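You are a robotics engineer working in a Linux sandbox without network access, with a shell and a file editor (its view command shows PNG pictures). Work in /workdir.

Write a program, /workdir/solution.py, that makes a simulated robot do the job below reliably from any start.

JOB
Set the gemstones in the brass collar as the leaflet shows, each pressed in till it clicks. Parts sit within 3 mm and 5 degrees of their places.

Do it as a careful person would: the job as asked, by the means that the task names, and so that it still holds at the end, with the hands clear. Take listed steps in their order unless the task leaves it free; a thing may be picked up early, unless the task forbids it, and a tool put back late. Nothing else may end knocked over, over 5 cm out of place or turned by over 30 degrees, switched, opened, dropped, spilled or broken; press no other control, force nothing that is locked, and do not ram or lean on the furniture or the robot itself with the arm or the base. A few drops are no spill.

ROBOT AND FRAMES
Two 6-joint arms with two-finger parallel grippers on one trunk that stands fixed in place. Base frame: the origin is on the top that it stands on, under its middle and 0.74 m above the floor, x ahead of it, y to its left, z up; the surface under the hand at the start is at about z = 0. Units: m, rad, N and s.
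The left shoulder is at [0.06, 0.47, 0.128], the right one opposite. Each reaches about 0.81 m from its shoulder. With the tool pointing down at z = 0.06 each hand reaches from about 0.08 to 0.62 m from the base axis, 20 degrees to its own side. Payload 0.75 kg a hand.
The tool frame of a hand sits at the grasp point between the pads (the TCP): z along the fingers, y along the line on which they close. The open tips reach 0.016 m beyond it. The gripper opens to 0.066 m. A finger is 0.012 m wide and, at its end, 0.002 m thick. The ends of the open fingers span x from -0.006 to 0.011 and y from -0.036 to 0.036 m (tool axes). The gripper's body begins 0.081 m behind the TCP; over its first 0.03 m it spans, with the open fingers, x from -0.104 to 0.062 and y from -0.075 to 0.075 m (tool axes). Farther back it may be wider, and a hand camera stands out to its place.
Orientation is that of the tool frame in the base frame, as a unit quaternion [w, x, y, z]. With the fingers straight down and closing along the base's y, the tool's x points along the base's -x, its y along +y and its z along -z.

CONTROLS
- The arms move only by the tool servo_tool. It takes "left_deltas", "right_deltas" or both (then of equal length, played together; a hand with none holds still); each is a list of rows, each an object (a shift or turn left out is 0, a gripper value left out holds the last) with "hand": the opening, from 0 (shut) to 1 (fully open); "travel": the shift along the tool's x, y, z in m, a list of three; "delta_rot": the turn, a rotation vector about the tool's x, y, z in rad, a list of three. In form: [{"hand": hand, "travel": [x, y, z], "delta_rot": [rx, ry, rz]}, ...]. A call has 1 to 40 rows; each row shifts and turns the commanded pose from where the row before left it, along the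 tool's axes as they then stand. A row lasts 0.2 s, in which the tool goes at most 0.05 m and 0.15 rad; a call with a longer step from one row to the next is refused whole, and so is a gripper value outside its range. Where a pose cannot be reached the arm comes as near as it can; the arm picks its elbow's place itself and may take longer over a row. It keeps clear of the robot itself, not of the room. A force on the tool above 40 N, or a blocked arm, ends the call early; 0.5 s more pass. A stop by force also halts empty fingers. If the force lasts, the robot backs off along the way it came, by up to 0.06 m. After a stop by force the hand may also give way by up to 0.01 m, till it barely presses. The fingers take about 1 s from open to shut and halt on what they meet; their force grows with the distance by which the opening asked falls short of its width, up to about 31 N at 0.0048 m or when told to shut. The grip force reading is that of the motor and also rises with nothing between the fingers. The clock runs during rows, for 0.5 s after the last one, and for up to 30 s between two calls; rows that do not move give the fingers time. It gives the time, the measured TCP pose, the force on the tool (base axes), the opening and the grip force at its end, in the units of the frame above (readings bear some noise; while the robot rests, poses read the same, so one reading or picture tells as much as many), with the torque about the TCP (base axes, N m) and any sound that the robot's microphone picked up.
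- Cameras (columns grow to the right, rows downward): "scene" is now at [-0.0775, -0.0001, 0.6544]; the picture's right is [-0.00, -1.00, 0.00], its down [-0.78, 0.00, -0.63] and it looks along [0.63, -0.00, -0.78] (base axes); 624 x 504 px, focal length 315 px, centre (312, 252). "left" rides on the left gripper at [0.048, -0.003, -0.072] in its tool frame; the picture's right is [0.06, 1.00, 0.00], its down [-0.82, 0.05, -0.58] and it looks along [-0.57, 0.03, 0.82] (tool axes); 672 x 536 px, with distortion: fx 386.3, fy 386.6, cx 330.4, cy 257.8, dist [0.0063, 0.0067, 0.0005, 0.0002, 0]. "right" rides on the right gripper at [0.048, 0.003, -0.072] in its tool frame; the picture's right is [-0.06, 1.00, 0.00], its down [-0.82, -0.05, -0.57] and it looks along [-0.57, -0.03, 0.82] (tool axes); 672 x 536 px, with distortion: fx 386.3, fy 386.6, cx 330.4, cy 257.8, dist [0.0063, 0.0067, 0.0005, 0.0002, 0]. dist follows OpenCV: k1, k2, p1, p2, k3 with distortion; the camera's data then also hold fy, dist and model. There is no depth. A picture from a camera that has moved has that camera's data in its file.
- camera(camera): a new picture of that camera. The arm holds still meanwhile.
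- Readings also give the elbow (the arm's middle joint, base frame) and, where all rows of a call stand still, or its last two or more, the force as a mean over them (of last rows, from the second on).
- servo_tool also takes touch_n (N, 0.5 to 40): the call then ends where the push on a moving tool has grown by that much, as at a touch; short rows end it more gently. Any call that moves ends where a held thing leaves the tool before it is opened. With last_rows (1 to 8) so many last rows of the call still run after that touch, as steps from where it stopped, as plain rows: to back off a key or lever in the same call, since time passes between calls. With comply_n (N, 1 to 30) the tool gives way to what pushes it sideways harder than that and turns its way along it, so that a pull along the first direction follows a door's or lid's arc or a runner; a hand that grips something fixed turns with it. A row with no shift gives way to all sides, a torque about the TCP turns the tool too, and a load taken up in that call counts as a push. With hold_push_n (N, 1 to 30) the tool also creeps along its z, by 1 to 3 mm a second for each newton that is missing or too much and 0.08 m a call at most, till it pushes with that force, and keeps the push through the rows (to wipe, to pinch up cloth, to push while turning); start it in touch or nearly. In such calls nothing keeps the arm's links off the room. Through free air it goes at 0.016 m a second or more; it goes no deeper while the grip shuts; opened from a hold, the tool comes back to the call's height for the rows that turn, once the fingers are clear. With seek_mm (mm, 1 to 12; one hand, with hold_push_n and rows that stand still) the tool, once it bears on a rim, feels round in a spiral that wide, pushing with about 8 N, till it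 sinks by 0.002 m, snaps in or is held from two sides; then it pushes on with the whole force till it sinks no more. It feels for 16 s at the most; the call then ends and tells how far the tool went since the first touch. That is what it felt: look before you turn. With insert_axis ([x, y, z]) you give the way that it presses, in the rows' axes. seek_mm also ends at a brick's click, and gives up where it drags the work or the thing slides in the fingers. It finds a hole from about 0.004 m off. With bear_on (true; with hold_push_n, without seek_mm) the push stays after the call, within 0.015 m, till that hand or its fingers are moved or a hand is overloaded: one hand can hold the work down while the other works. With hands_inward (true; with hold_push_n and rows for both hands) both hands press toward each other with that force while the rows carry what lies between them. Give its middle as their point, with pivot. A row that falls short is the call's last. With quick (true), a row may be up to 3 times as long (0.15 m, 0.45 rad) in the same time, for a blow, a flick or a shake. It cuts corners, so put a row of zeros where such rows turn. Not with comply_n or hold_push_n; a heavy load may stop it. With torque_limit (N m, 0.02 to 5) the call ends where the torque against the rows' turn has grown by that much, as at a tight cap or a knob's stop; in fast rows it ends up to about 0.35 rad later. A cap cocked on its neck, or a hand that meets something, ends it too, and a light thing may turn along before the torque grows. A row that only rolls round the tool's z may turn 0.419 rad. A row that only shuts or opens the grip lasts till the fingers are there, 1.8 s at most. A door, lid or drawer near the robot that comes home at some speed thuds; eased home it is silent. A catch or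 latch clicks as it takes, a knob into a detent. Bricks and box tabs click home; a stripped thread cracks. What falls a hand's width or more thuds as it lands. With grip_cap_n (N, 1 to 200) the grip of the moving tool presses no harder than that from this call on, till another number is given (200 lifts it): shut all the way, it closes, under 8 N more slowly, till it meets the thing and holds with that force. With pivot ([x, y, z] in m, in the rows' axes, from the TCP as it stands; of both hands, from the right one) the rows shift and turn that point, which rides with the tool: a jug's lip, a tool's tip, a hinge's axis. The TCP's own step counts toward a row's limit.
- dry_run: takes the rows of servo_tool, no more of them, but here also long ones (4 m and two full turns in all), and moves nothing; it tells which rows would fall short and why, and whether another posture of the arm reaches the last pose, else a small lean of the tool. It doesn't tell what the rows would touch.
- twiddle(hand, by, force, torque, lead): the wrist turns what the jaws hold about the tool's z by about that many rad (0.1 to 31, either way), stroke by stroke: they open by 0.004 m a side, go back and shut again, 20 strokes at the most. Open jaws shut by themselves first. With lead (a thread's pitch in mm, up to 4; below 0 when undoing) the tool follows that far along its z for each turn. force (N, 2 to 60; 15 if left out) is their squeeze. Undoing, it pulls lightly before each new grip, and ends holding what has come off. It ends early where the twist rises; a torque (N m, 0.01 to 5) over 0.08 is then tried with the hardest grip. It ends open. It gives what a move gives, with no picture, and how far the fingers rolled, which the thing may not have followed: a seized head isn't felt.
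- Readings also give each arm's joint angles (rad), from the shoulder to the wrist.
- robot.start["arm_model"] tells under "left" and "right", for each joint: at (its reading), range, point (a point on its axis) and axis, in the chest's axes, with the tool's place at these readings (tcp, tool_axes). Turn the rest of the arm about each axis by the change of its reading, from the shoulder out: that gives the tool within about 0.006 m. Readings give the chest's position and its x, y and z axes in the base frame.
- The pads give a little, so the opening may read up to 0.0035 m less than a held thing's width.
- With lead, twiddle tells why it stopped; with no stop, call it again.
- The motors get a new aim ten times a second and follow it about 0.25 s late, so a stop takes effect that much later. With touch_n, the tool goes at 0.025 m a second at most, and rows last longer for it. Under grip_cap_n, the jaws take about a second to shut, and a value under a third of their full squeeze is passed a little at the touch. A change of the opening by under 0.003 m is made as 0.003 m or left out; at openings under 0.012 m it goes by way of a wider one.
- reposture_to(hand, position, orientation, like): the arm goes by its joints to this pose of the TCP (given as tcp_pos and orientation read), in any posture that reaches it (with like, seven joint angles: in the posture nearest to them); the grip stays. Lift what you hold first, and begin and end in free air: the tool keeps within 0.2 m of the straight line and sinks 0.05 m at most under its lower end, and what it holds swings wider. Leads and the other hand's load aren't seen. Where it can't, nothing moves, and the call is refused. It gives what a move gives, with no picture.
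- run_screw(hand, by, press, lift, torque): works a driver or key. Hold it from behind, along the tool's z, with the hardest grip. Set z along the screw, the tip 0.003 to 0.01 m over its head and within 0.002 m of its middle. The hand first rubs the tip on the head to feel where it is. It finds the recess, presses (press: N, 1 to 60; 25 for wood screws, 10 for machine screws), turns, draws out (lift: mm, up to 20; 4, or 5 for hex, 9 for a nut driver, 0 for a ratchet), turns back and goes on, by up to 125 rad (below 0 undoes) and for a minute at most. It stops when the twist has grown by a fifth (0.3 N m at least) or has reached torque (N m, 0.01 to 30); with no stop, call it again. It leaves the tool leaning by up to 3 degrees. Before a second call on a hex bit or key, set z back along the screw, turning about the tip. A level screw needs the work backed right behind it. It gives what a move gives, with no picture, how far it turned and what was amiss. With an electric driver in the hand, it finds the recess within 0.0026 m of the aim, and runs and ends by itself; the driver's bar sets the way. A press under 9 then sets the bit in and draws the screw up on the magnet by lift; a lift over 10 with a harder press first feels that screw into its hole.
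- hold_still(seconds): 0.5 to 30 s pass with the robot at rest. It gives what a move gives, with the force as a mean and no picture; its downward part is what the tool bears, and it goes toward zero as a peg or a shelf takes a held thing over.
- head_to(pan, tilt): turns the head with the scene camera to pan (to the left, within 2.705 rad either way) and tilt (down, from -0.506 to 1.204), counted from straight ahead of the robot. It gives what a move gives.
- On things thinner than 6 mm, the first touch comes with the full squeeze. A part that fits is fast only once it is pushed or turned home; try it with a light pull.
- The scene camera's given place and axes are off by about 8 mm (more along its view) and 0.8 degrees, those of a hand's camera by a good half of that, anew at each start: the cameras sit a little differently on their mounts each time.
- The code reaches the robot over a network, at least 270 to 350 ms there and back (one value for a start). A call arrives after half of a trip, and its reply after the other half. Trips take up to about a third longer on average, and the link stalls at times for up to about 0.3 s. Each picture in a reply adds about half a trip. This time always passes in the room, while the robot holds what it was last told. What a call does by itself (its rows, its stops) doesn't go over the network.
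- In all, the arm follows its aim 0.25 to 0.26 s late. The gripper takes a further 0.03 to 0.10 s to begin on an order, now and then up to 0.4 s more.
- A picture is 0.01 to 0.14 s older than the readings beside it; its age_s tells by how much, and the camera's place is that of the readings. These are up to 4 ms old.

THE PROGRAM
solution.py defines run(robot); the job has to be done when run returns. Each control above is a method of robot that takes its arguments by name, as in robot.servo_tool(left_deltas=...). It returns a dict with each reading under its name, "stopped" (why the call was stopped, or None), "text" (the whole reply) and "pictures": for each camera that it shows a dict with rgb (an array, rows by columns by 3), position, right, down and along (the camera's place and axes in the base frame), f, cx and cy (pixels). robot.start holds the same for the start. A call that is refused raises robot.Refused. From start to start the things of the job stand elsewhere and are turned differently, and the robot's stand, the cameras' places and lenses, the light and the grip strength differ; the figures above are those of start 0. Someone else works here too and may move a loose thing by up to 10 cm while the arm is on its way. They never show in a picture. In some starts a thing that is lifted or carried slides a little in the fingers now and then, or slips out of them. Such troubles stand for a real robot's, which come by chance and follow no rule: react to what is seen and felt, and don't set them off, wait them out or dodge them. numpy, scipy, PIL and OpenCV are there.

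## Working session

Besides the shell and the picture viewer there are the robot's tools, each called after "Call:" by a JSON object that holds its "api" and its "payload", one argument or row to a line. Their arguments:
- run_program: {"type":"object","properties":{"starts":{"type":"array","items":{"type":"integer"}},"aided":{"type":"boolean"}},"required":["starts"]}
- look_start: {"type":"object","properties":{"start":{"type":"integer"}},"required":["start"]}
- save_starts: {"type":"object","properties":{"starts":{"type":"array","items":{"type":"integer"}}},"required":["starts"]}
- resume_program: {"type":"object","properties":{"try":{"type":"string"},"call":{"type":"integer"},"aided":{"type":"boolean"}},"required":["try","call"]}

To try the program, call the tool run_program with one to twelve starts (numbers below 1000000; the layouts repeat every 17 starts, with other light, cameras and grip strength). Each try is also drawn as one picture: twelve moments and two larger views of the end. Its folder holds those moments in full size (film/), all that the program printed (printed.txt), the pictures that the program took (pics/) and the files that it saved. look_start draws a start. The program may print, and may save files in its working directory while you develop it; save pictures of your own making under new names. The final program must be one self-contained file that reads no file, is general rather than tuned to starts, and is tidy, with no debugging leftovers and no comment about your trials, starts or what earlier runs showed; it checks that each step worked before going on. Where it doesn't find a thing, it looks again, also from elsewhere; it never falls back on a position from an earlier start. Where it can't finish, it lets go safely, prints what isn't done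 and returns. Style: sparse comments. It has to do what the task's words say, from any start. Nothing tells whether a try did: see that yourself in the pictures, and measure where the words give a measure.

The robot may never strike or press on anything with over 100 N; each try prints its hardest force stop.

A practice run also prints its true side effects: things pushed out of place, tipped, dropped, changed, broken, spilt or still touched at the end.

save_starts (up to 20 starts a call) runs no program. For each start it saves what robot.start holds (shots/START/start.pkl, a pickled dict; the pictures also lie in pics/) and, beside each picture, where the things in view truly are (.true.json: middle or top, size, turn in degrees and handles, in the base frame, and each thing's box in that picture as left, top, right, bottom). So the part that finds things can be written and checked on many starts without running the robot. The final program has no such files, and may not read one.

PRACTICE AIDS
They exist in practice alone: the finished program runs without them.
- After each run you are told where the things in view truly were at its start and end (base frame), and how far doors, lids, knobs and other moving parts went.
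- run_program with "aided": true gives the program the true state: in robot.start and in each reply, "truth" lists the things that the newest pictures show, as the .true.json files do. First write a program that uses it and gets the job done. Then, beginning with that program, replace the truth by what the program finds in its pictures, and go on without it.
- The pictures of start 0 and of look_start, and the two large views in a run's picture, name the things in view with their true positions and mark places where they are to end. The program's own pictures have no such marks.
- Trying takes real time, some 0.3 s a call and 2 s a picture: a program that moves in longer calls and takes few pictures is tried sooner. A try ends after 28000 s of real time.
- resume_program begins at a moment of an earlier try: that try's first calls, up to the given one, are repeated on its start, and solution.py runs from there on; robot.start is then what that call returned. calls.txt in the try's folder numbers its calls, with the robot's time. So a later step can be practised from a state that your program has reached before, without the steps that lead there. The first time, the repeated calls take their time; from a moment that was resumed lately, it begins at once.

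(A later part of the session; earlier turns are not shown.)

```bash
cd /workdir && cat src/e_job.py
```

```text
CARRY_Z = 0.062
FARTHEST = 0.47
BACK_LEAN = 0.87
FORWARD_LEAN = 0.7
PICK_REACH = 0.59
SET_REACH = 0.565
LOOKOUTS = [(0.22, 0.36), (0.2, 0.26), (0.1, 0.28), (0.32, 0.3), (0.3, 0.43), (0.26, 0.15), (0.14, 0.14), (0.38, 0.17)]


class Job:
    def __init__(self, robot):
        self.model = Model()
        self.left, self.right = self.arms = [Arm(robot, side, self.model) for side in ('left', 'right')]
        self.mount_views = {arm: [View(robot.start['pictures'][arm.side])] for arm in self.arms}
        self.collar_known = False
        self.busy = None
        self.filled, self.balked = [], set()
        self.loose, self.misses, self.to_check = [], [], []
        self.tumbled = set()
        self.last_seen = {kind: np.array([0.23, -0.27 if kind == 'white' else 0.27, 0]) for kind in STONES}
        self.foot, self.dome = None, -UP

    def other(self, arm):
        return self.left if arm is self.right else self.right

    def travel(self, arm, p, yaw, opening=None):
        """Goes to a place by way of a height that clears the work."""
        p, at = np.array(p, float), arm.where()
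        if at[2] < CARRY_Z - 0.012:
            arm.move(np.r_[at[:2], CARRY_Z])
        arm.anchor()
        if not arm.move(np.r_[p[:2], max(p[2], CARRY_Z)], hand_axes(yaw), opening=opening):
            raise Failed('the arm was stopped on its way')

    def park(self, arm):
        self.travel(arm, [0.25, 0.3 * arm.sign, 0.12], -0.7 * arm.sign)

    def take_turn(self, arm):
        if self.busy is not arm:
            self.park(self.other(arm))
            self.busy = arm

    def see_collar(self, arm, view, spread=(0.003, 0.02), reaches=(8, 5, 3, 2), least=25, also=()):
        origin, R = collar_frame(self.model.x[Model.COLLAR])
        pose = R.T @ (view.p - origin), R.T @ view.R
        fit = fit_collar(view, pose, [*self.filled, *also], spread, reaches)
        if fit is None or fit[2] < least or fit[3] < 0.65:
            return False
        (p, axes), info = fit[:2]

        def misfit(x):
            origin, R = collar_frame(x[Model.COLLAR])
            eye, turned = arm.camera(view.q, x)
            return np.r_[R.T @ (eye - origin) - p, log_rot(R.T @ turned @ axes.T)]

        lever = np.cross(np.eye(3), axes @ arm.mount[1].T @ (arm.mount[0] - FINGERTIPS))
        shift = np.block([[np.eye(3), lever.T], [np.zeros((3, 3)), np.eye(3)]])
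        noise = shift @ np.diag([0.0003] * 3 + [0.003] * 3) ** 2 @ shift.T
        done = self.model.update(misfit, info, noise, 8)
        view.p, view.R = arm.camera(view.q)
        return done

    def see_stone(self, arm, view, stone):
        seen = view.R.T @ (stone.base - view.p)

        def misfit(x):
            eye, axes = arm.camera(view.q, x)
            return axes.T @ (x[Model.STONE] - eye) - seen

        noise = np.eye(3) * (0.0002 + 0.001 * seen[2]) ** 2 + np.outer(seen, seen) * 0.012 ** 2
        done = self.model.update(misfit, view.R.T @ stone.info @ view.R, noise, 6)
        view.p, view.R = arm.camera(view.q)
        return done

    def learn_arm(self, arm):
        """Finds the collar and, from several views of it, the errors of the arm."""
        self.take_turn(arm)
        s = arm.sign
        for x, y in ((0.26, 0.1), (0.2, 0.06), (0.32, 0.06), (0.26, 0.17), (0.26, 0.0)):
            self.travel(arm, [x, y * s, 0.17], -s * np.pi / 2, FULL_OPEN)
            view = arm.look()
            self.mount_views[arm].append(view)
            mount = fit_mount(self.mount_views[arm], arm.width, arm.given_mount)
            if mount is None:
                continue
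            arm.mount = mount
            view.p, view.R = arm.camera(view.q)
            view.hidden[:] = 0
            hide_fingers(view, arm.width, mount)
            score, place = spot_collar(view)
            if score < 0.25:
                continue
            origin, R = collar_frame(place)
            if not self.collar_known:
                self.model.restart(Model.COLLAR, place, [0.1, 0.1, 0.5, 0.001])
            known, turned = collar_frame(self.model.x[Model.COLLAR])
            view.p, view.R = known + turned @ R.T @ (view.p - origin), turned @ R.T @ view.R
            if self.see_collar(arm, view, (0.01, 0.05), (16, 10, 6, 4, 2.5, 2), 250):
                self.collar_known = True
                break
        else:
            raise Failed('the collar was not found')
        for ahead, aside, z, yaw in ((0.01, 0.07, 0.1, -1.57), (-0.03, 0.05, 0.1, -0.7), (-0.05, 0.03, 0.08, 0.3),
                                     (0.05, 0.05, 0.09, -2.5)):
            self.travel(arm, np.r_[self.model.x[Model.COLLAR][:2] + [ahead, s * aside], z], s * yaw)
            self.see_collar(arm, arm.look(), (0.006, 0.04), (20, 12, 7, 4, 2.5, 2))

    def levels(self, p):
        """The heights at which a stone may stand at this place, the likeliest first."""
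        origin, R = collar_frame(self.model.x[Model.COLLAR])
        x, y, _ = R.T @ (p - origin)
        if np.hypot(x - INNER_EDGE[0], y) < INNER_EDGE[1]:
            return [BOSS_Z + origin[2]]
        if np.hypot(x - OUTER_EDGE[0], y) < OUTER_EDGE[1][0]:
            return [SEAT_Z + 0.001 + origin[2]]
        return [STAND_Z] if self.model.off_stand(p) < 0 else [TRAY_Z, 0]

    def is_fixture(self, p):
        """Whether a stone that is set, or a clamp of the stand, is at this place."""
        return (any(apart(p, self.model.on_collar(clamp)) < 0.017 for clamp in CLAMPS)
                or any(apart(p, self.model.seat(k)) < 0.012 for k in self.filled))

    def is_new(self, p):
        return p[0] < FARTHEST and not self.is_fixture(p) and all(apart(p, known) > 0.012 for _, known in self.loose)

    def missed(self, p):
        return sum(apart(p, other) < 0.015 for other in self.misses)

    def note(self, kind, place):
        if self.is_new(place):
            self.loose.append((kind, place))

    def note_stones(self, view):
        for kind in filter(self.empty, STONES):
            half = height(kind) / 2
            for spot in blobs(view, kind, TRAY_Z + half):
                level = self.levels(spot)[0]
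                place = view.at_height(spot, level + half) - UP * half
                if not self.is_new(place) or (level > TRAY_Z and kind not in self.tumbled):
                    continue
                if kind in self.tumbled:
                    stone = search_tumbled(view, kind, place, 0.003)
                    found = stone.sure
                else:
                    stone = search_stone(view, kind, place, UP, 0.003, 0.01)
                    found = stone.sure and stone.score > 0.8 and abs(stone.base[2] - level) < 0.06 * view.p[2]
                if found:
                    self.note(kind, view.at_height(stone.middle, level + half) - UP * half)

    def look_at(self, p):
        """Notes the loose stones about a place."""
        arm = min(self.arms, key=lambda arm: arm.reach(p) - 0.1 * (arm is self.busy))
        self.take_turn(arm)
        self.travel(arm, [p[0], p[1] + 0.08 * arm.sign, 0.19], -arm.sign * np.pi / 2, FULL_OPEN)
        self.note_stones(arm.look())

    def find(self, kind):
        """The place of the loose stone of this kind that is nearest to the collar; looks round till one is known."""
        while self.to_check:
            self.look_at(self.to_check.pop())
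        lookouts = [np.array([x, (y - 0.08) * side, 0]) for x, y in LOOKOUTS for side in (1, -1)]
        for lookout in sorted(lookouts, key=lambda p: apart(p, self.last_seen[kind])):
            if any(other == kind and self.missed(p) != 3 for other, p in self.loose):
                break
            self.look_at(lookout)
        if all(other != kind for other, _ in self.loose):
            if kind in self.tumbled:
                raise Missing(f'no loose {kind} stone was found')
            self.tumbled.add(kind)
            return self.find(kind)
        middle = self.model.on_collar(np.zeros(3))
        self.loose.sort(key=lambda stone: (stone[0] != kind, self.missed(stone[1]) // 3, apart(stone[1], middle)))
        place = self.loose.pop(0)[1]
        if place[2] <= TRAY_Z:
            self.last_seen[kind] = place
        return place

    def examine(self, arm, kind, place):
        """Looks at a stone from three sides; returns its place and the direction of its dome."""
        sightings = []
        for yaw in heading(place - arm.shoulder) / 2 + np.array([-1.1, 0, 1.1]) * arm.sign:
            self.travel(arm, place - 0.07 * circle(yaw) + UP * 0.045, yaw, FULL_OPEN)
            view = arm.look()
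            if place[2] > TRAY_Z:
                self.see_collar(arm, view)
            stone = search_tumbled(view, kind, place, 0.015)
            if stone.score > 0.5 and stone.outline > 0.6:
                sightings.append((view, stone))
        if len(sightings) < 2 or self.is_fixture(triangulate(sightings)):
            self.misses += [place] * 3
            self.note_stones(view)
            raise Failed(f'a {kind} stone is not where it was seen')
        middle, axis = triangulate(sightings), fit_axis(kind, sightings)
        return np.r_[middle[:2], self.levels(middle)[0]], UP if axis[2] > 0.85 else axis

    def pick_yaw(self, arm, kind, place, wanted=None):
        """The hand's heading, turned after a miss and where the fingers would meet the stand or another stone."""
        def cost(yaw):
            across = circle(yaw + np.pi / 2) * (STONES[kind][0] + 0.009)
            fingers = place + across, place - across
            gaps = [apart(p, finger) - STONES[other][0] for other, p in others for finger in fingers]
            gaps += [self.model.off_stand(finger) for finger in fingers if place[2] <= TRAY_Z]
            return abs(yaw - wanted) + 500 * max(0, 0.012 - min(gaps, default=1))

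        others = self.loose + [(KINDS[k], self.model.seat(k)) for k in self.filled]
        natural = heading(place - arm.shoulder)
        wanted = (natural if wanted is None else wanted) + (0, 1.57, 0.8, -0.8)[self.missed(place) % 4]
        return natural + np.clip(wrap(min(wanted + np.arange(-8, 9) * 0.2, key=cost) - natural), -2.85, 2.85)

    def close_in(self, arm, kind, place, axis, yaw, lean):
        """Brings the open fingers down to a stone, looking at it twice; returns the middle of its foot."""
        model, levels, offset = self.model, self.levels(place), rest(kind, axis)
        model.restart(Model.STONE, np.r_[place[:2], levels[0]] + offset, [0.01, 0.01, 0.004])
        self.travel(arm, np.r_[place[:2], levels[0] + 0.045], yaw, 2 * STONES[kind][0] + 0.015)
        for reach in (0.012, 0.003):
            view = arm.look()
            if levels[0] > TRAY_Z:
                self.see_collar(arm, view)
            stone = search_stone(view, kind, model.x[Model.STONE], axis, reach, 0.004)
            if stone.score < 0.45 or not self.see_stone(arm, view, stone) or self.is_fixture(stone.base):
                self.note_stones(view)
                raise Failed(f'a {kind} stone is no longer where it was seen')
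            if reach > 0.01:
                top = levels[0] + offset[2] + rest(kind, -axis)[2]
                arm.move(np.r_[(model.x[Model.STONE] - offset)[:2], top + 0.007], hand_axes(yaw, lean), speed=0.008)
        on_table = model.x[Model.STONE][2] - offset[2] < 0.0047 - 0.3 * STONES[kind][0]
        z = levels[-1 if on_table else 0] + offset[2]
        model.update(lambda x: x[Model.STONE][2:] - z, np.eye(1) * 1e9, np.eye(1) * 0.0003 ** 2, 3)
        return np.r_[model.x[Model.STONE][:2], z]

    def pick(self, arm, kind, place, axis, yaw, lean=0.0):
        """Takes a stone by its wall; an upright one by the upper half, so that its foot can enter a socket."""
        self.misses.append(place)
        base, R = self.close_in(arm, kind, place, axis, yaw, lean), hand_axes(yaw, lean)
        radius, wall, _ = STONES[kind]
        goal = base + axis * wall / 2 + R[:, 2] * (-0.0003 if axis is UP else 0.003)
        least = 2 * radius if abs(axis @ R[:, 1]) < 0.5 else height(kind)
        for _ in range(3):
            arm.move(goal + UP * 0.004, R, speed=0.008)
            arm.aim(goal, FINGERTIPS, 0.0008)
            arm.lower(goal[2], FINGERTIPS)
            if arm.where()[2] > goal[2] + 0.003:
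                break
            arm.grip(0)
            p, axes, _ = arm.hand(arm.q)
            slip = axes.T @ (goal - p) * [1, 0, 1]
            self.foot, self.dome = FINGERTIPS + axes.T @ (base - goal) + slip, axes.T @ axis
            closed_on_it = least - 0.004 < arm.width < 2 * radius + 0.002
            if closed_on_it and abs(slip[2]) < 0.0017 and abs(slip[0]) < 0.0035:
                arm.holding = arm.width
                self.misses = [other for other in self.misses if apart(other, place) > 0.015]
                return
            arm.grip(2 * radius + 0.015)
            if not closed_on_it:
                break
        self.note(kind, base - rest(kind, axis))
        raise Failed(f'the fingers did not close well on a {kind} stone')

    def hover(self, arm, kind):
        """Looks where the held stone is in the hand, and where the collar is."""
        view = arm.look()
        close = copy.copy(view)
        close.p, close.R = arm.mount
        close.hidden = np.zeros_like(view.hidden)
        stone = search_stone(close, kind, self.foot, self.dome, 0.004, 0.002, np.eye(3)[::2])
        if stone.sure:
            ray, change = stone.base - close.p, stone.base - self.foot
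            noise = np.eye(3) * 0.0001 ** 2 + np.outer(ray, ray) * 0.01 ** 2
            spread = np.eye(3) * (0.0005 ** 2 + np.sum(np.cross(change, unit(ray)) ** 2))
            self.foot = self.foot + spread @ np.linalg.solve(spread + noise, change)
        close.cover(view.hidden, silhouette(kind, self.foot, self.dome, close.p)[0], 6)
        self.see_collar(arm, view)

    def bring(self, arm, kind, target, yaw):
        """Brings the held stone over a point of the collar's frame."""
        self.travel(arm, self.model.on_collar(target) + hand_axes(yaw) @ (FINGERTIPS - self.foot), yaw)
        self.hover(arm, kind)

    def let_go(self, arm, kind):
        """Opens the fingers and lifts them just over the stone."""
        arm.grip(2 * STONES[kind][0] + 0.008)
        arm.move(arm.where() + UP * (height(kind) + 0.008), speed=0.01)

    def stand_on_boss(self, arm, kind, lean=0.0):
        """Puts the held stone on the boss inside the collar, where both arms reach it."""
        middle = self.model.on_collar([INNER_EDGE[0], 0, BOSS_Z])
        target = np.array([INNER_EDGE[0] - 0.01, np.clip(-middle[1], -0.02, 0.02), BOSS_Z])
        yaw = heading(middle - arm.shoulder)
        if self.dome[2] > -0.85:
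            yaw = self.leaning_yaw(arm)
            target[:2] = INNER_EDGE[0], 0.025 * arm.sign
        self.bring(arm, kind, target, yaw)
        R, spot = hand_axes(yaw, lean), self.model.on_collar(target)
        underside = self.foot - R.T @ rest(kind, R @ self.dome)
        arm.move(spot + UP * 0.007, R, underside, speed=0.008)
        arm.lower(spot[2] - 0.003, underside, 1)
        self.note(kind, np.r_[arm.where(underside)[:2], spot[2]])
        self.let_go(arm, kind)

    def leaning_yaw(self, arm):
        """A heading at the boss in which the hand can lean far back, clear of the trunk and of the leaflets."""
        return heading(self.model.on_collar([INNER_EDGE[0], 0, 0]) - arm.shoulder) - 0.7 * arm.sign

    def turn_up(self, arm, kind, place, axis):
        """Takes a tipped stone and puts it on the boss with its dome raised, so that it settles a stage nearer upright."""
        if axis[2] > -0.75:
            self.pick(arm, kind, place, axis, self.pick_yaw(arm, kind, place, heading(axis)))
            lean = np.clip(np.arctan2(-self.dome[0], -self.dome[2]), 0, BACK_LEAN)
        elif apart(place, self.model.on_collar([INNER_EDGE[0], 0.025 * arm.sign, 0])) < 0.015:
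            self.pick(arm, kind, place, axis, self.leaning_yaw(arm) + np.pi, -FORWARD_LEAN)
            lean = BACK_LEAN
        else:
            self.pick(arm, kind, place, axis, self.pick_yaw(arm, kind, place))
            lean = 0.0
        self.stand_on_boss(arm, kind, lean)

    def socket_yaw(self, arm, k):
        """Fingers across the row, with the camera facing along the collar where the wrist allows it."""
        seat = self.model.seat(k)
        along = heading(seat - self.model.on_collar([INNER_EDGE[0], 0, 0])) + np.pi / 2
        natural = heading(seat - arm.shoulder)
        toward = self.model.on_collar([-0.03, 0, 0]) - seat
        return min((along, along + np.pi), key=lambda yaw: 10 * (abs(wrap(yaw - natural)) > 2.7)
                   + 0.1 * abs(wrap(yaw - natural)) - 10 * circle(yaw) @ toward)

    def enter(self, arm, k):
        """Lowers the held stone into the mouth of its socket; tells whether it sank in."""
        kind, lip, yaw = KINDS[k], np.r_[SOCKETS[k], RIM_Z], self.socket_yaw(arm, k)
        self.bring(arm, kind, lip, yaw)
        for _ in range(4):
            arm.move(self.model.on_collar(lip) + UP * 0.005, hand_axes(yaw), self.foot, speed=0.007)
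            self.hover(arm, kind)
            goal = self.model.on_collar(lip)
            arm.aim(goal, self.foot, 0.0006)
            arm.lower(goal[2] - 0.005, self.foot, 1)
            arm.stir(goal, self.foot)
            self.model.nudge()
            if arm.clicked or arm.where(self.foot)[2] < goal[2] - 0.0009:
                return True
        return False

    def see_seated(self, arm, k):
        """Where the stone at a socket is; None if none is there."""
        view = arm.look()
        self.see_collar(arm, view, also=[k])
        seat = self.model.seat(k) + UP * 0.0005
        stone = search_stone(view, KINDS[k], seat, UP, 0.004, 0.001)
        ray = stone.base + UP * 0.006 - view.p
        return stone.base + ray * (seat[2] - stone.base[2]) / ray[2] if stone.score > 0.4 else None

    def press_home(self, arm, k):
        """Presses the stone in a socket on its dome, with the fingertips a little apart, till it clicks."""
        kind, place = KINDS[k], self.see_seated(arm, k)
        if not arm.clicked and place is not None and apart(place, self.model.seat(k)) < 0.003:
            top = self.model.seat(k) + UP * height(kind)
            arm.move(top + UP * 0.008, hand_axes(self.socket_yaw(arm, k)), opening=0.004, speed=0.005)
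            arm.aim(top, FINGERTIPS, 0.0008)
            arm.lower(top[2] - 0.002, FINGERTIPS, 1)
            if arm.where()[2] < top[2] + 0.0035:
                arm.press(top[2] - 0.003)
            arm.move(top + UP * 0.017, speed=0.01)
            self.model.nudge()
        if not arm.clicked:
            self.balked.add(k)
            self.tumbled.add(kind)
            self.note(kind, self.model.seat(k) if place is None else place)
            self.to_check = [self.model.seat(k)]
            raise Failed(f'a {kind} stone did not click')
        self.filled.append(k)

    def advance(self, kind):
        """Takes one stone a stage on: to the boss, or into its socket."""
        place, axis = self.find(kind), UP
        k = min(self.empty(kind), key=lambda k: apart(self.model.seat(k), place))
        seat = self.model.seat(k)
        arm = min(self.arms, key=lambda arm: 100 * max(arm.reach(place), PICK_REACH) + arm.reach(seat))
        self.take_turn(arm)
        arm.clicked = False
        if kind in self.tumbled:
            place, axis = self.examine(arm, kind, place)
        if axis is not UP:
            return self.turn_up(arm, kind, place, axis)
        if apart(place, seat) < 0.005 and k not in self.balked:
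            self.travel(arm, seat, self.socket_yaw(arm, k), 2 * STONES[kind][0] + 0.008)
        else:
            at_socket = apart(place, seat) < 0.01
            self.pick(arm, kind, place, UP, self.socket_yaw(arm, k) if at_socket else self.pick_yaw(arm, kind, place))
            self.balked.discard(k)
            if at_socket or arm.reach(seat) > max(SET_REACH, self.other(arm).reach(seat)) or not self.enter(arm, k):
                return self.stand_on_boss(arm, kind)
            self.let_go(arm, kind)
        self.press_home(arm, k)

    def empty(self, kind):
        return [k for k in range(len(KINDS)) if KINDS[k] == kind and k not in self.filled]

    def set_all(self, kind):
        setbacks = 0
        while self.empty(kind):
            setbacks += 1
            if setbacks > 16:
                raise Failed(f'a {kind} stone could not be set')
            try:
                if self.busy.holding:
                    self.stand_on_boss(self.busy, kind)
                count = len(self.filled)
                self.advance(kind)
                if len(self.filled) > count:
                    setbacks = 0
            except Missing:
                raise
            except Dropped as trouble:
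                print(trouble)
                self.tumbled.add(kind)
                self.last_seen[kind] = self.busy.where()
                self.to_check = [self.model.on_collar(np.zeros(3)), self.last_seen[kind]]
            except Failed as trouble:
                print(trouble)

    def withdraw(self):
        """Puts down what is still held and takes both hands clear of the work."""
        for arm in self.arms:
            with suppress(Failed):
                if arm.holding:
                    self.stand_on_boss(arm, next(filter(self.empty, ORDER)))
            with suppress(Failed):
                if arm is self.busy:
                    self.park(arm)

    def run(self):
        try:
            for arm in self.arms:
                arm.anchor()
            for arm in (self.right, self.left):
                self.learn_arm(arm)
            for kind in ORDER:
                self.set_all(kind)
        except Failed as trouble:
            print(trouble)
            print('not done:', ', '.join(f'{len(self.empty(kind))} {kind}' for kind in filter(self.empty, ORDER)),
                  'still to be set')
        self.withdraw()


def run(robot):
    Job(robot).run()
```

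```bash
cd /workdir && cat src/z_dev.py src/z_drop.py an25.py nt.sh; ls; ls tries | tail -30
```

```text
# ---- development only ----
import pickle, traceback, time
_LOG, _OUT = [], []
_LIMIT = 99
def note(*a):
    f = lambda x: (np.round(x, 2).tolist() if isinstance(x, (np.ndarray, float, np.floating)) else x)
    _OUT.append('%4d ' % len(_LOG) + ' '.join(str(f(x)) for x in a))
_PLAIN = ('t:', 'left_', 'right_', 'chest', 'head', 'taken', 'left joints', 'right joints', 'stops so far')
class _Spy:
    def __init__(s, robot):
        s.r = robot; s.start = robot.start; s.Refused = robot.Refused
    def __getattr__(s, name):
        def call(**kw):
            try: r = getattr(s.r, name)(**kw)
            except s.r.Refused as e:
                _LOG.append((name, kw, {'refused': str(e)})); note('REFUSED', name, str(e)); raise
            c = dict(r); c['pictures'] = {k: {a: b for a, b in p.items() if a != 'rgb'} for k, p in r.get('pictures', {}).items()}
            _LOG.append((name, kw, c))
            extra = [x for x in r['text'].split('\n') if not x.startswith(_PLAIN)]
            if extra or r.get('stopped'): note('   TEXT', r.get('stopped'), extra)
            return r
        return call
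def _wrap(cls, name, after, before=None):
    if not hasattr(cls, name): return
    f = getattr(cls, name)
    def g(s, *a, **k):
        b = before(s, *a, **k) if before else None
        r = f(s, *a, **k); after(s, r, b, *a, **k); return r
    setattr(cls, name, g)
_PLAY = []
def _sent(s, r, b, *a, **k):
    rep = _LOG[-1][2]
    _PLAY.append((len(_LOG), s.side, b[0], b[1], s.q, s.command))
    note('     ', s.side[0], 'tip', s.where() * 1000, 'lag', np.round((s.q - s.command) * 1000).astype(int), 'F', rep.get(s.side + '_force'), 'w', s.width * 1000, rep.get(s.side + '_grasp_force'))
_wrap(Arm, 'send', _sent, lambda s, *a, **k: (s.q, s.command))
_wrap(Arm, 'move', lambda s, r, b, p, R=None, point=FINGERTIPS, **k: note('   move err', (s.where(point) - p) * 1000))
_wrap(Arm, 'aim', lambda s, r, b, p, point, tol: note('   aim', r, 'at', (s.where(point) - p) * 1000))
_wrap(Arm, 'lower', lambda s, r, b, z, point, *a: note('   lower', r, 'dz', (s.where(point)[2] - z) * 1000))
_wrap(Job, 'see_collar', lambda s, r, b, arm, v, *a, **k: note('  see_collar', r, _FIT[0], 'shift', (arm.where() - s.model.seat(6) - b) * 1000, 'collar', s.model.x[Model.COLLAR] * 1000), lambda s, arm, *a, **k: arm.where() - s.model.seat(6))
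_wrap(Job, 'see_stone', lambda s, r, b, arm, v, st: note('  see_stone', r, 'shift', (s.model.x[Model.STONE] - arm.where() - b) * 1000, 'at', s.model.x[Model.STONE] * 1000), lambda s, arm, *a: s.model.x[Model.STONE] - arm.where())
_wrap(Job, 'hover', lambda s, r, b, *a: note('  see_held', b * 1000, '->', s.foot * 1000), lambda s, *a: s.foot)
_wrap(Job, 'pick', lambda s, r, b, *a: note('PICKED', s.foot * 1000), lambda s, arm, kind, place, *a: note('PICK', arm.side, kind, place * 1000))
_wrap(Job, 'note_stones', lambda s, r, b, *a: note('LOOSE', [(k[0], np.round(p[:2] * 1000, 1).tolist()) for k, p, *_ in s.loose]))
_wrap(Job, 'learn_arm', lambda s, r, b, arm: note('LEARNT', arm.side, s.model.x[Model.ARM[arm.side]] * 1000, 'mount', (arm.mount[0] - arm.given_mount[0]) * 1000))
_wrap(Arm, 'stir', lambda s, r, b, p, point: note('LAND', 'landed', b * 1000, 'stirred', (s.where(point) - p) * 1000, 'foot', point * 1000), lambda s, p, point: s.where(point) - p)
_wrap(Arm, 'press', lambda s, r, b, low: note('PRESS', r, 'calls', len(_LOG) - b[1], 'touch', (b[0][2] - low - 0.003) * 1000, 'moved', (s.where() - b[0]) * 1000, _LOG[-1][2].get(s.side + '_force')), lambda s, low: (s.where(), len(_LOG)))
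_wrap(Job, 'see_seated', lambda s, r, b, arm, k: note('SEEN', r if r is None else (r - s.model.seat(k)) * 1000))
_wrap(Job, 'enter', lambda s, r, b, *a: note('ENTERED', r), lambda s, arm, k: note('SETTING', arm.side, k, KINDS[k]))
_print = print
def print(*a):
    note('PRINT', *a); _print(len(_LOG), *a)
def _set(s, r, b, arm, k, *a):
    note('SET', k, KINDS[k], r, 'seat', s.model.seat(k) * 1000)
    if len(s.filled) >= _LIMIT: raise KeyboardInterrupt
_wrap(Job, 'press_home', _set)
_wrap(Model, 'update', lambda s, r, b, misfit, info, *a: len(info) == 1 and note('LEVEL', b * 1000, r, s.x[Model.STONE][2] * 1000), lambda s, *a: s.x[Model.STONE][2])
_FIT = [None]; _fc = fit_collar
def fit_collar(*a):
    r = _fc(*a); _FIT[0] = r and (r[2], round(float(r[3]), 2)); return r
_ss = search_stone
_wrap(Job, 'examine', lambda s, r, b, arm, kind, place: note('EXAMINED', kind, place * 1000, r[0] * 1000, 'tilt', np.degrees(np.arccos(r[1][2])), 'az', np.degrees(heading(r[1])), 'truth', _near(r[0])))
_wrap(Job, 'stand_on_boss', lambda s, r, b, arm, kind, lean=0: note('BOSS', kind, 'lean', lean, 'dome', s.dome))
def _near(p):
    t = [x for n, _, c in _LOG[-6:] for x in c.get('truth') or [] if 'gem' in x['name'] and apart(x['centre'], p) < 0.016]
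    return t and (t[-1]['centre'], t[-1]['tilt'])
_st = search_tumbled
def search_tumbled(view, kind, place, reach):
    r = _st(view, kind, place, reach)
    if reach > 0.01: note('  tumbled', kind, 'score', r.score, 'outline', r.outline, 'close', r.closeness, 'off', (r.middle - place) * 1000, r.axis)
    return r
def search_stone(view, kind, base, axis, reach, spread, *a):
    r = _ss(view, kind, base, axis, reach, spread, *a)
    if spread not in (0.01, 0.003): note('  search', kind, 'score', r.score, 'outline', r.outline, 'off', (r.base - base) * 1000)
    return r
_run = run
def run(robot):
    try: _run(_Spy(robot))
    except KeyboardInterrupt: pass
    except Exception: traceback.print_exc(); note(traceback.format_exc())
    finally:
        _print('calls', len(_LOG), 'set', sum(' SET ' in x for x in _OUT))
        open('notes.txt', 'w').write('\n'.join(_OUT) + '\n')
        pickle.dump((robot.start, _LOG, _PLAY), open('log.pkl', 'wb'))

# forced drops, for trying the recovery
_rng = np.random.default_rng(_SEED)
_servo = Arm.servo
_DROPS = [0]
_JOB = []
_wrap(Job, 'find', lambda s, r, b, kind: _JOB.append((s, kind)))
_DONE = {}
def _dropping(s, rows):
    far = np.linalg.norm([r['travel'] for r in rows], axis=1).sum()
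    key = _JOB and len(_JOB[-1][0].filled)
    if s.holding and s.where()[2] > 0.05 and far > 0.02 and _DROPS[0] < _MAXDROPS and key not in _DONE and _rng.random() < (0.7 if far > 0.1 else 0.1):
        i = int(_rng.integers(0, max(1, len(rows) - 3) if far > 0.1 else 2))
        rows = [dict(r) for r in rows[:i + 3]]; rows[i]['hand'] = (s.holding + 0.008) / FULL_OPEN
        s.holding = 0; _DROPS[0] += 1; _DONE[key] = 1
        _servo(s, rows); s.anchor(); s.grip(0)
        note('FORCED at', s.where() * 1000)
        raise Dropped('forced drop')
    return _servo(s, rows)
Arm.servo = _dropping
_KNOWN = []
def _truth(s, r, b):
    t = _LOG[-1][2].get('truth') or []
    for x in (t['things'] if isinstance(t, dict) else t):
        if 'gem' in x['name'] and all(x['name'] != y['name'] or np.abs(np.subtract(x['centre'], y['centre'])).max() > 0.004 or abs(x['tilt'] - y['tilt']) > 5 for y in _KNOWN):
            _KNOWN.append(x)
            if _DROPS[0] and not s.holding and (x['tilt'] > 3 or _LOG[-4:] and any('FORCED' in o for o in _OUT[-12:])): note('TRUTH', x['name'], x['centre'], 'tilt', x['tilt'])
_wrap(Arm, 'look', _truth)
from dev import *
ims=[]
for run in sys.argv[2:]:
    V={d['n']:d for d in views(run)};L=[l for l in open(f'runs/{run}/notes.txt') if '  tumbled ' in l and sys.argv[1] in l]
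    ns=[int(l.split()[0]) for l in L];groups=[];
    for n,l in zip(ns,L):
        if groups and n-groups[-1][-1][0]<=3 and len(groups[-1])<3 and not any(m for m in V if groups[-1][-1][0]<m<n): groups[-1].append((n,l))
        else: groups.append([(n,l)])
    for g in groups:
        if len(g)<3: continue
        kind=g[0][1].split()[2];ds=[V[n] for n,_ in g];vs=[view_of(d) for d in ds]
        # the place that was examined: 70 mm ahead of the fingertips
        tips=[v.p+v.R@np.array([0,-0.0105,0.0995]) for v in vs]
        place=np.mean([t+0.07*unit(v.R[:,2]*[1,1,0]) for t,v in zip(tips,vs)],0)
        j=Job.__new__(Job);j.model=Model();j.model.x[30:34]=ds[-1]['collar'];j.filled=ds[-1]['filled'];place[2]=j.levels(place)[0]
        S=[(v,search_tumbled(v,kind,place,0.015)) for v in vs]
        m=triangulate(S);miss=[np.linalg.norm(np.cross(m-v.p,unit(s.middle-v.p)))*1000 for v,s in S]
        a=fit_axis(kind,S);ss=[Sighting(v,kind,s.middle-a*height(kind)*0.42,a,0.002) for v,s in S]
        dz=(m-a*height(kind)*0.42-rest(kind,a))[2]-j.levels(m)[0]
        t=[x for x in ds[-1]['truth'] if x['name'].startswith(kind) and apart(x['centre'],m)<0.014]
        f=lambda x:' '.join('%.2f'%y for y in x)
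        print(run[-2:],g[-1][0],kind[0],'T%3d'%t[0]['tilt'] if t else 'junk','fix' if j.is_fixture(m) else '   ','tilt %3.0f'%np.degrees(np.arccos(a[2])),'sc',f(s.score for s in ss),'out',f(s.outline for s in ss),'cl',f(s.closeness for s in ss),'miss %.1f dz %.1f'%(max(miss),dz*1000))
        if len(ims)<90:
          for (v,_),s in zip(S,ss):
            c=v.project(s.middle).round().astype(int)*2;im=draw(v,v.project(even_silhouette(kind,s.base,a,v.p,14)[0]),s=2)
            im=cv2.copyMakeBorder(im,60,60,60,60,0)[c[1]:c[1]+120,c[0]:c[0]+120].copy();cv2.putText(im,str(g[-1][0]),(2,12),0,0.4,(255,255,0),1);ims.append(im)
save(ims,15)
#!/bin/sh
# nt.sh run_start pattern [from to]
grep -E "${2:-LAND|PRESS|SEEN|SET|PICK|TEXT|PRINT|LOOSE|REFUSED|Error}" /workdir/runs/$1/notes.txt | awk -v a=${3:-0} -v b=${4:-99999} '$1>=a && $1<=b' | cut -c1-${W:-170}
an1.py
an10.py
an11.py
an12.py
an13.py
an14.py
an15.py
an16.py
an17.py
an18.py
an19.py
an2.py
an20.py
an21.py
an22.py
an23.py
an24.py
an25.py
an3.py
an4.py
an5.py
an6.py
an7.py
an8.py
an9.py
ba.pkl
ba.py
ba2.py
build.sh
crop.py
dev.py
edit.py
ex_head.py
fing.py
fing2.py
kin.py
mont.py
nt.sh
pics
plot.py
replay.py
runs
shots
show.py
slides.py
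sol_clean_v2.py
sol_dev_v1.py
sol_dev_v2.py
solution.py
src
src_v0
src_v1
src_v2
start0
stats.py
t1.py
t2.py
t3.py
tmp
vis0.pyls: cannot access 'tries': No such file or directory
```

View /workdir/start0/pics/000_scene.png

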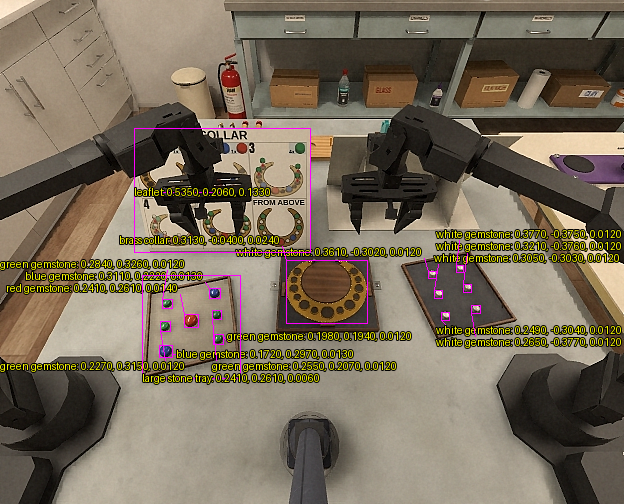

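```bash
cd /workdir && ls runs | tail -22; ls tmp/*.views; cat dev.py; (for k in blue green red; do python3 an25.py $k $(ls runs | grep -E '^02[01]_') 2>&1 | cut -c1-150; done)
```

```text
016_start14
016_start3
016_start5
017_start14
017_start18
017_start19
017_start21
017_start23
017_start24
018_start25
018_start26
018_start27
018_start29
018_start30
018_start32
018_start33
018_start39
019_start25
019_start29
020_start29
021_start25
021_start29
tmp/017_start14.views
tmp/017_start18.views
tmp/017_start19.views
tmp/017_start21.views
tmp/017_start23.views
tmp/017_start24.views
tmp/018_start27.views
tmp/018_start30.views
tmp/018_start33.views
tmp/018_start39.views
tmp/019_start25.views
tmp/019_start29.views
tmp/020_start29.views
tmp/021_start25.views
tmp/021_start29.views
import glob,pickle,sys,json
exec(''.join(open(f).read() for f in sorted(glob.glob('/workdir/src/[a-y]_*.py'))))
np.set_printoptions(suppress=True,linewidth=200)
def load_old(run):
    L=pickle.load(open(run+'/log.pkl','rb'));out=[];last=L[0]
    for l in L[1:]:
        if 'cmd' in l: last=l
        for k,p in l.get('pictures',{}).items(): out.append((k,p,last))
    return L[0],out
def nominal(pic,l,side):
    v=View(pic);R=from_quat(l[side+'_orientation']);return R.T@(v.p-l[side+'_tcp_pos']),R.T@v.R
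def draw(v,uv,col=(255,0,0),im=None,s=2):
    if im is None:
        im=v.rgb.copy();im[v.hidden>0]=im[v.hidden>0]*0.7+[0,0,60];im=cv2.resize(np.clip(im,0,255).astype(np.uint8),None,fx=s,fy=s,interpolation=cv2.INTER_CUBIC)
    for p in np.reshape(uv,(-1,2)): cv2.circle(im,tuple(np.round((p+.5)*s-.5).astype(int).tolist()),1,col,-1)
    return im
def save(ims,cols,name='/workdir/tmp/a.png',sc=1):
    ims=list(ims)
    while len(ims)%cols: ims.append(ims[0]*0)
    g=np.vstack([np.hstack(ims[i:i+cols]) for i in range(0,len(ims),cols)])
    cv2.imwrite(name,cv2.resize(g,None,fx=sc,fy=sc,interpolation=cv2.INTER_AREA)[:,:,::-1])
def load(run):
    st,LOG,PLAY=pickle.load(open(run+'/log.pkl','rb'))
    files=sorted([f for f in glob.glob(run+'/pics/*.png') if not f.split('/')[-1].startswith('000_')],key=lambda f:int(f.split('/')[-1].split('_')[0]))
    F={};k=0
    for n,(name,kw,r) in enumerate(LOG,1):
        if name=='camera': F[n]=files[k];k+=1
    return st,LOG,PLAY,F
def views(run):
    return pickle.load(open(f'/workdir/tmp/{run}.views','rb'))
def view_of(d):
    v=View.__new__(View);v.rgb=cv2.GaussianBlur(cv2.imread(d['file'])[:,:,::-1].astype(np.float32),(0,0),0.7)
    v.K,v.dist,v.p,v.R=d['K'],d['dist'],d['p'],d['R'];v.hidden=cv2.imdecode(d['hidden'],0);return v
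29 101 b T163     tilt 158 sc 0.98 0.96 0.95 out 0.82 0.89 0.99 cl 0.53 0.61 0.66 miss 2.0 dz -1.9
29 121 b T166     tilt 161 sc 0.98 0.97 0.96 out 0.82 0.92 0.97 cl 0.58 0.65 0.71 miss 2.0 dz -2.0
29 143 b T167     tilt 167 sc 0.89 0.97 0.95 out 0.79 0.92 0.97 cl 0.64 0.68 0.74 miss 1.1 dz -3.6
29 170 b T167     tilt 168 sc 1.00 1.00 0.99 out 1.00 0.96 1.00 cl 0.79 0.70 0.70 miss 1.5 dz 1.6
29 198 b T180     tilt 179 sc 1.00 1.00 0.99 out 1.00 0.94 1.00 cl 0.81 0.68 0.84 miss 0.9 dz 2.7
29 225 b T180     tilt 179 sc 1.00 1.00 0.99 out 1.00 0.99 0.99 cl 0.79 0.80 0.78 miss 0.2 dz 0.8
29 251 b T 90     tilt  91 sc 1.00 1.00 0.99 out 1.00 0.92 0.94 cl 0.86 0.69 0.61 miss 0.5 dz 1.5
29 276 b T180     tilt 180 sc 1.00 1.00 0.98 out 0.96 1.00 0.99 cl 0.78 0.79 0.73 miss 0.2 dz 0.8
29 301 b T 90     tilt  89 sc 1.00 1.00 0.99 out 1.00 0.97 0.97 cl 0.80 0.69 0.64 miss 0.6 dz 1.6
29 327 b T180     tilt 179 sc 1.00 1.00 0.98 out 0.96 0.99 1.00 cl 0.80 0.77 0.71 miss 0.1 dz 0.9
29 352 b T 90     tilt  89 sc 1.00 1.00 0.99 out 1.00 0.96 1.00 cl 0.86 0.68 0.68 miss 0.6 dz 1.5
29 378 b T180     tilt 180 sc 1.00 1.00 0.98 out 0.97 0.99 1.00 cl 0.81 0.75 0.68 miss 0.2 dz 1.0
29 404 b T 90     tilt  91 sc 1.00 1.00 0.99 out 1.00 0.86 0.94 cl 0.82 0.66 0.60 miss 0.5 dz 1.6
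29 431 b T  0     tilt   0 sc 1.00 1.00 1.00 out 1.00 1.00 0.97 cl 0.91 0.85 0.74 miss 0.1 dz 1.6
29 476 b T  0     tilt   0 sc 0.99 0.98 0.97 out 1.00 0.99 1.00 cl 0.91 0.87 0.87 miss 0.2 dz 1.3
29 513 b T 90     tilt  90 sc 0.98 0.98 0.68 out 0.97 0.97 0.42 cl 0.76 0.80 0.22 miss 1.8 dz -2.1
29 533 b T 90     tilt  89 sc 0.97 0.98 0.44 out 0.99 0.97 0.93 cl 0.78 0.73 0.68 miss 1.0 dz -4.4
29 553 b T 90     tilt  89 sc 0.97 0.98 0.71 out 0.97 0.99 0.90 cl 0.69 0.78 0.69 miss 1.1 dz -2.4
29 637 b T 90     tilt  89 sc 0.97 0.98 0.43 out 0.96 0.96 0.92 cl 0.74 0.76 0.68 miss 0.9 dz -3.7
29 712 b T 90     tilt  96 sc 0.97 0.99 0.58 out 0.94 0.96 0.57 cl 0.67 0.70 0.40 miss 1.5 dz -1.4
29 788 b T 90     tilt  89 sc 0.97 0.98 0.44 out 0.93 1.00 0.93 cl 0.72 0.78 0.70 miss 1.0 dz -4.3
29 864 b T 90     tilt  92 sc 0.97 0.98 0.64 out 1.00 0.97 0.86 cl 0.78 0.79 0.61 miss 1.0 dz -3.5
29 940 b T 90     tilt  89 sc 0.97 0.99 0.53 out 0.96 0.96 0.88 cl 0.74 0.78 0.65 miss 1.0 dz -2.0
29 1017 b T 90     tilt  92 sc 0.98 0.99 0.55 out 1.00 0.99 0.89 cl 0.76 0.79 0.63 miss 1.1 dz -0.4
29 1093 b T 90     tilt  88 sc 0.97 0.98 0.55 out 0.99 1.00 0.82 cl 0.78 0.79 0.66 miss 1.0 dz 0.4
29 1121 b T  0 fix tilt 129 sc 0.78 0.99 1.00 out 0.86 0.89 0.92 cl 0.65 0.66 0.65 miss 0.9 dz -5.6
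29 1186 b T  0 fix tilt   9 sc 0.18 0.99 1.00 out 0.83 0.89 0.99 cl 0.65 0.62 0.82 miss 0.6 dz -1.8
29 1251 b T  0 fix tilt 131 sc 0.73 0.99 1.00 out 0.94 0.90 0.93 cl 0.68 0.66 0.66 miss 0.8 dz -6.9
29 1316 b T  0 fix tilt   3 sc 0.19 0.99 1.00 out 0.83 0.90 0.85 cl 0.53 0.72 0.69 miss 0.6 dz -2.9
29 1383 b T 90     tilt  89 sc 0.97 0.98 0.45 out 0.97 0.97 0.86 cl 0.70 0.76 0.71 miss 4.0 dz 3.1
25 99 b T  0     tilt   2 sc 0.96 0.97 0.96 out 1.00 0.96 0.88 cl 0.80 0.84 0.73 miss 0.2 dz -4.0
25 139 b T  0     tilt   0 sc 0.99 0.98 0.97 out 1.00 1.00 0.96 cl 0.88 0.87 0.81 miss 0.2 dz 1.4
25 168 b T  0     tilt   2 sc 0.99 0.99 0.98 out 1.00 0.99 0.99 cl 0.86 0.88 0.84 miss 0.3 dz 1.3
25 197 b T  0     tilt   0 sc 0.99 1.00 1.00 out 0.97 1.00 1.00 cl 0.84 0.86 0.85 miss 0.4 dz 1.5
29 95 b T180     tilt 179 sc 0.95 0.96 0.57 out 1.00 0.99 0.89 cl 0.75 0.73 0.63 miss 0.9 dz -3.2
29 123 b T180     tilt 179 sc 1.00 1.00 0.99 out 0.99 0.97 1.00 cl 0.79 0.72 0.75 miss 0.2 dz 0.9
29 151 b T 90     tilt  92 sc 1.00 1.00 0.99 out 1.00 0.93 0.81 cl 0.87 0.66 0.48 miss 1.1 dz 3.1
29 176 b T  0     tilt   0 sc 1.00 1.00 0.99 out 1.00 1.00 0.97 cl 0.89 0.83 0.79 miss 0.2 dz 1.5
29 216 b T  0     tilt   0 sc 0.99 0.98 0.97 out 1.00 1.00 0.97 cl 0.91 0.86 0.90 miss 0.3 dz 1.0
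29 245 b T115     tilt 117 sc 0.99 0.92 0.55 out 0.94 0.65 0.81 cl 0.76 0.29 0.52 miss 1.7 dz -2.0
29 270 b T 90     tilt  90 sc 0.88 0.91 0.90 out 0.75 0.99 0.99 cl 0.58 0.77 0.73 miss 0.7 dz -3.3
29 311 b T 90     tilt  91 sc 0.92 0.99 1.00 out 1.00 1.00 0.97 cl 0.80 0.74 0.71 miss 0.4 dz 1.2
29 337 b T  0     tilt   0 sc 0.97 1.00 1.00 out 0.99 1.00 1.00 cl 0.88 0.91 0.82 miss 0.2 dz 1.7
25 260 g T180     tilt 174 sc 0.94 0.92 0.69 out 1.00 0.94 0.89 cl 0.73 0.75 0.69 miss 0.3 dz -4.1
25 285 g junk     tilt 180 sc 0.99 0.99 0.96 out 0.97 0.99 0.99 cl 0.69 0.66 0.78 miss 0.1 dz 1.0
25 312 g T 90     tilt  87 sc 0.99 0.97 0.97 out 1.00 0.90 0.94 cl 0.78 0.61 0.68 miss 0.3 dz 1.1
25 339 g T  0     tilt   2 sc 1.00 1.00 0.99 out 0.99 1.00 0.88 cl 0.87 0.82 0.67 miss 0.2 dz 1.2
25 379 g T  0     tilt   2 sc 0.96 0.94 0.90 out 0.99 0.99 0.94 cl 0.72 0.87 0.81 miss 0.5 dz 0.9
25 409 g T  0     tilt   0 sc 0.93 0.95 0.94 out 0.97 0.99 0.96 cl 0.79 0.86 0.81 miss 0.3 dz -2.9
25 447 g T  0     tilt   2 sc 0.96 0.94 0.92 out 1.00 0.99 0.89 cl 0.91 0.90 0.77 miss 0.3 dz 0.2
25 479 g T168     tilt 170 sc 0.95 0.91 0.91 out 0.88 0.96 0.97 cl 0.58 0.76 0.83 miss 0.9 dz 1.5
25 510 g T167     tilt 170 sc 0.94 0.99 1.00 out 1.00 0.99 0.99 cl 0.82 0.76 0.64 miss 0.2 dz 0.8
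25 544 g T167     tilt 167 sc 0.95 0.99 0.99 out 0.99 0.99 0.96 cl 0.84 0.76 0.63 miss 0.3 dz 0.3
25 561 g T  0     tilt   0 sc 0.96 0.95 0.93 out 1.00 0.96 0.88 cl 0.93 0.85 0.73 miss 0.3 dz 0.5
25 590 g T  0     tilt   2 sc 0.95 0.99 1.00 out 0.97 0.99 1.00 cl 0.77 0.79 0.86 miss 0.1 dz 1.4
25 647 g T167     tilt 168 sc 0.95 0.98 0.99 out 1.00 0.99 0.94 cl 0.83 0.76 0.63 miss 1.2 dz 1.1
25 681 g T167     tilt 167 sc 0.95 0.98 0.99 out 0.99 0.99 0.94 cl 0.81 0.77 0.61 miss 1.0 dz 1.0
25 748 g T167     tilt 167 sc 0.95 0.98 0.99 out 1.00 0.99 0.97 cl 0.82 0.78 0.60 miss 1.1 dz 0.9
25 782 g T167     tilt 167 sc 0.94 0.98 0.99 out 0.99 1.00 0.96 cl 0.84 0.79 0.63 miss 1.0 dz 1.0
25 816 g T167     tilt 168 sc 0.95 0.98 0.99 out 0.99 1.00 0.89 cl 0.81 0.73 0.59 miss 1.1 dz 1.2
25 850 g T167     tilt 167 sc 0.95 0.98 0.99 out 0.99 0.97 0.92 cl 0.82 0.76 0.60 miss 1.2 dz 1.0
25 884 g T167     tilt 167 sc 0.95 0.98 0.99 out 0.97 0.97 0.89 cl 0.79 0.75 0.62 miss 1.0 dz 1.0
25 918 g T167     tilt 168 sc 0.95 0.98 0.99 out 0.99 0.97 0.93 cl 0.79 0.75 0.59 miss 1.1 dz 1.0
25 952 g T167     tilt 168 sc 0.94 0.98 0.99 out 0.99 0.99 0.92 cl 0.84 0.74 0.62 miss 1.0 dz 1.0
25 986 g T167     tilt 167 sc 0.96 0.98 0.99 out 0.99 0.97 0.96 cl 0.80 0.79 0.64 miss 1.0 dz 1.0
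25 1020 g T167     tilt 167 sc 0.95 0.98 0.99 out 0.99 0.97 0.92 cl 0.80 0.77 0.62 miss 1.0 dz 1.0
25 1054 g T167     tilt 167 sc 0.95 0.98 0.99 out 0.99 0.96 0.92 cl 0.84 0.76 0.61 miss 0.9 dz 1.4
25 1088 g T167     tilt 167 sc 0.94 0.98 0.99 out 0.99 0.97 0.94 cl 0.82 0.79 0.61 miss 1.2 dz 1.0
25 1122 g T167     tilt 167 sc 0.95 0.98 0.99 out 0.99 0.96 0.96 cl 0.80 0.75 0.64 miss 1.1 dz 1.0
25 1156 g T167     tilt 167 sc 0.95 0.98 0.99 out 0.99 0.97 0.89 cl 0.81 0.78 0.60 miss 1.1 dz 1.0
25 1190 g T167     tilt 167 sc 0.94 0.98 0.99 out 0.99 0.97 0.96 cl 0.83 0.78 0.61 miss 1.1 dz 1.0
29 407 g T  0     tilt   4 sc 0.66 0.91 0.83 out 0.79 0.94 0.88 cl 0.46 0.73 0.72 miss 0.7 dz -4.6
29 447 g T  0     tilt   2 sc 0.97 0.94 0.91 out 1.00 0.96 1.00 cl 0.93 0.87 0.92 miss 0.3 dz 0.5
29 478 g T180     tilt 173 sc 0.79 0.90 0.51 out 0.78 0.93 0.76 cl 0.68 0.73 0.55 miss 0.8 dz -3.3
29 504 g T180     tilt 180 sc 0.98 0.99 0.94 out 0.97 0.94 0.97 cl 0.66 0.61 0.71 miss 0.3 dz 0.9
29 531 g T 90     tilt  91 sc 0.99 0.99 0.94 out 0.99 0.89 0.97 cl 0.72 0.60 0.66 miss 0.6 dz 1.8
29 558 g T  0     tilt   2 sc 0.99 1.00 0.97 out 0.93 0.99 0.96 cl 0.82 0.79 0.80 miss 0.2 dz 1.3
29 597 g T  0     tilt   0 sc 0.96 0.94 0.92 out 1.00 0.96 0.96 cl 0.94 0.86 0.85 miss 0.5 dz 1.1
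29 627 g T  0     tilt   0 sc 0.97 0.96 0.93 out 1.00 0.97 1.00 cl 0.91 0.85 0.87 miss 0.2 dz 1.4
29 655 g T  0     tilt   0 sc 0.93 0.99 1.00 out 0.97 0.97 1.00 cl 0.77 0.80 0.84 miss 0.3 dz 1.5
29 694 g T  0     tilt   0 sc 0.96 0.95 0.92 out 1.00 0.97 0.93 cl 0.93 0.88 0.78 miss 0.4 dz 1.2
29 728 g T113     tilt 113 sc 0.89 0.97 0.99 out 0.99 1.00 0.99 cl 0.77 0.70 0.73 miss 0.7 dz 1.5
29 755 g T180     tilt 179 sc 0.89 0.95 0.99 out 0.99 1.00 0.97 cl 0.76 0.76 0.67 miss 0.6 dz 1.6
29 781 g T180     tilt 180 sc 0.89 0.99 1.00 out 0.94 0.99 0.99 cl 0.77 0.72 0.73 miss 0.2 dz 0.8
29 809 g T 90     tilt  92 sc 0.99 0.96 1.00 out 1.00 0.97 0.93 cl 0.73 0.66 0.71 miss 0.4 dz 1.9
29 838 g T  0     tilt   2 sc 0.92 0.99 1.00 out 0.97 1.00 1.00 cl 0.81 0.83 0.82 miss 0.3 dz 1.2
Traceback (most recent call last):
  File "/workdir/an25.py", line 27, in <module>
    save(ims,15)
    ~~~~^^^^^^^^
  File "/workdir/dev.py", line 20, in save
    g=np.vstack([np.hstack(ims[i:i+cols]) for i in range(0,len(ims),cols)])
ValueError: need at least one array to concatenate
```

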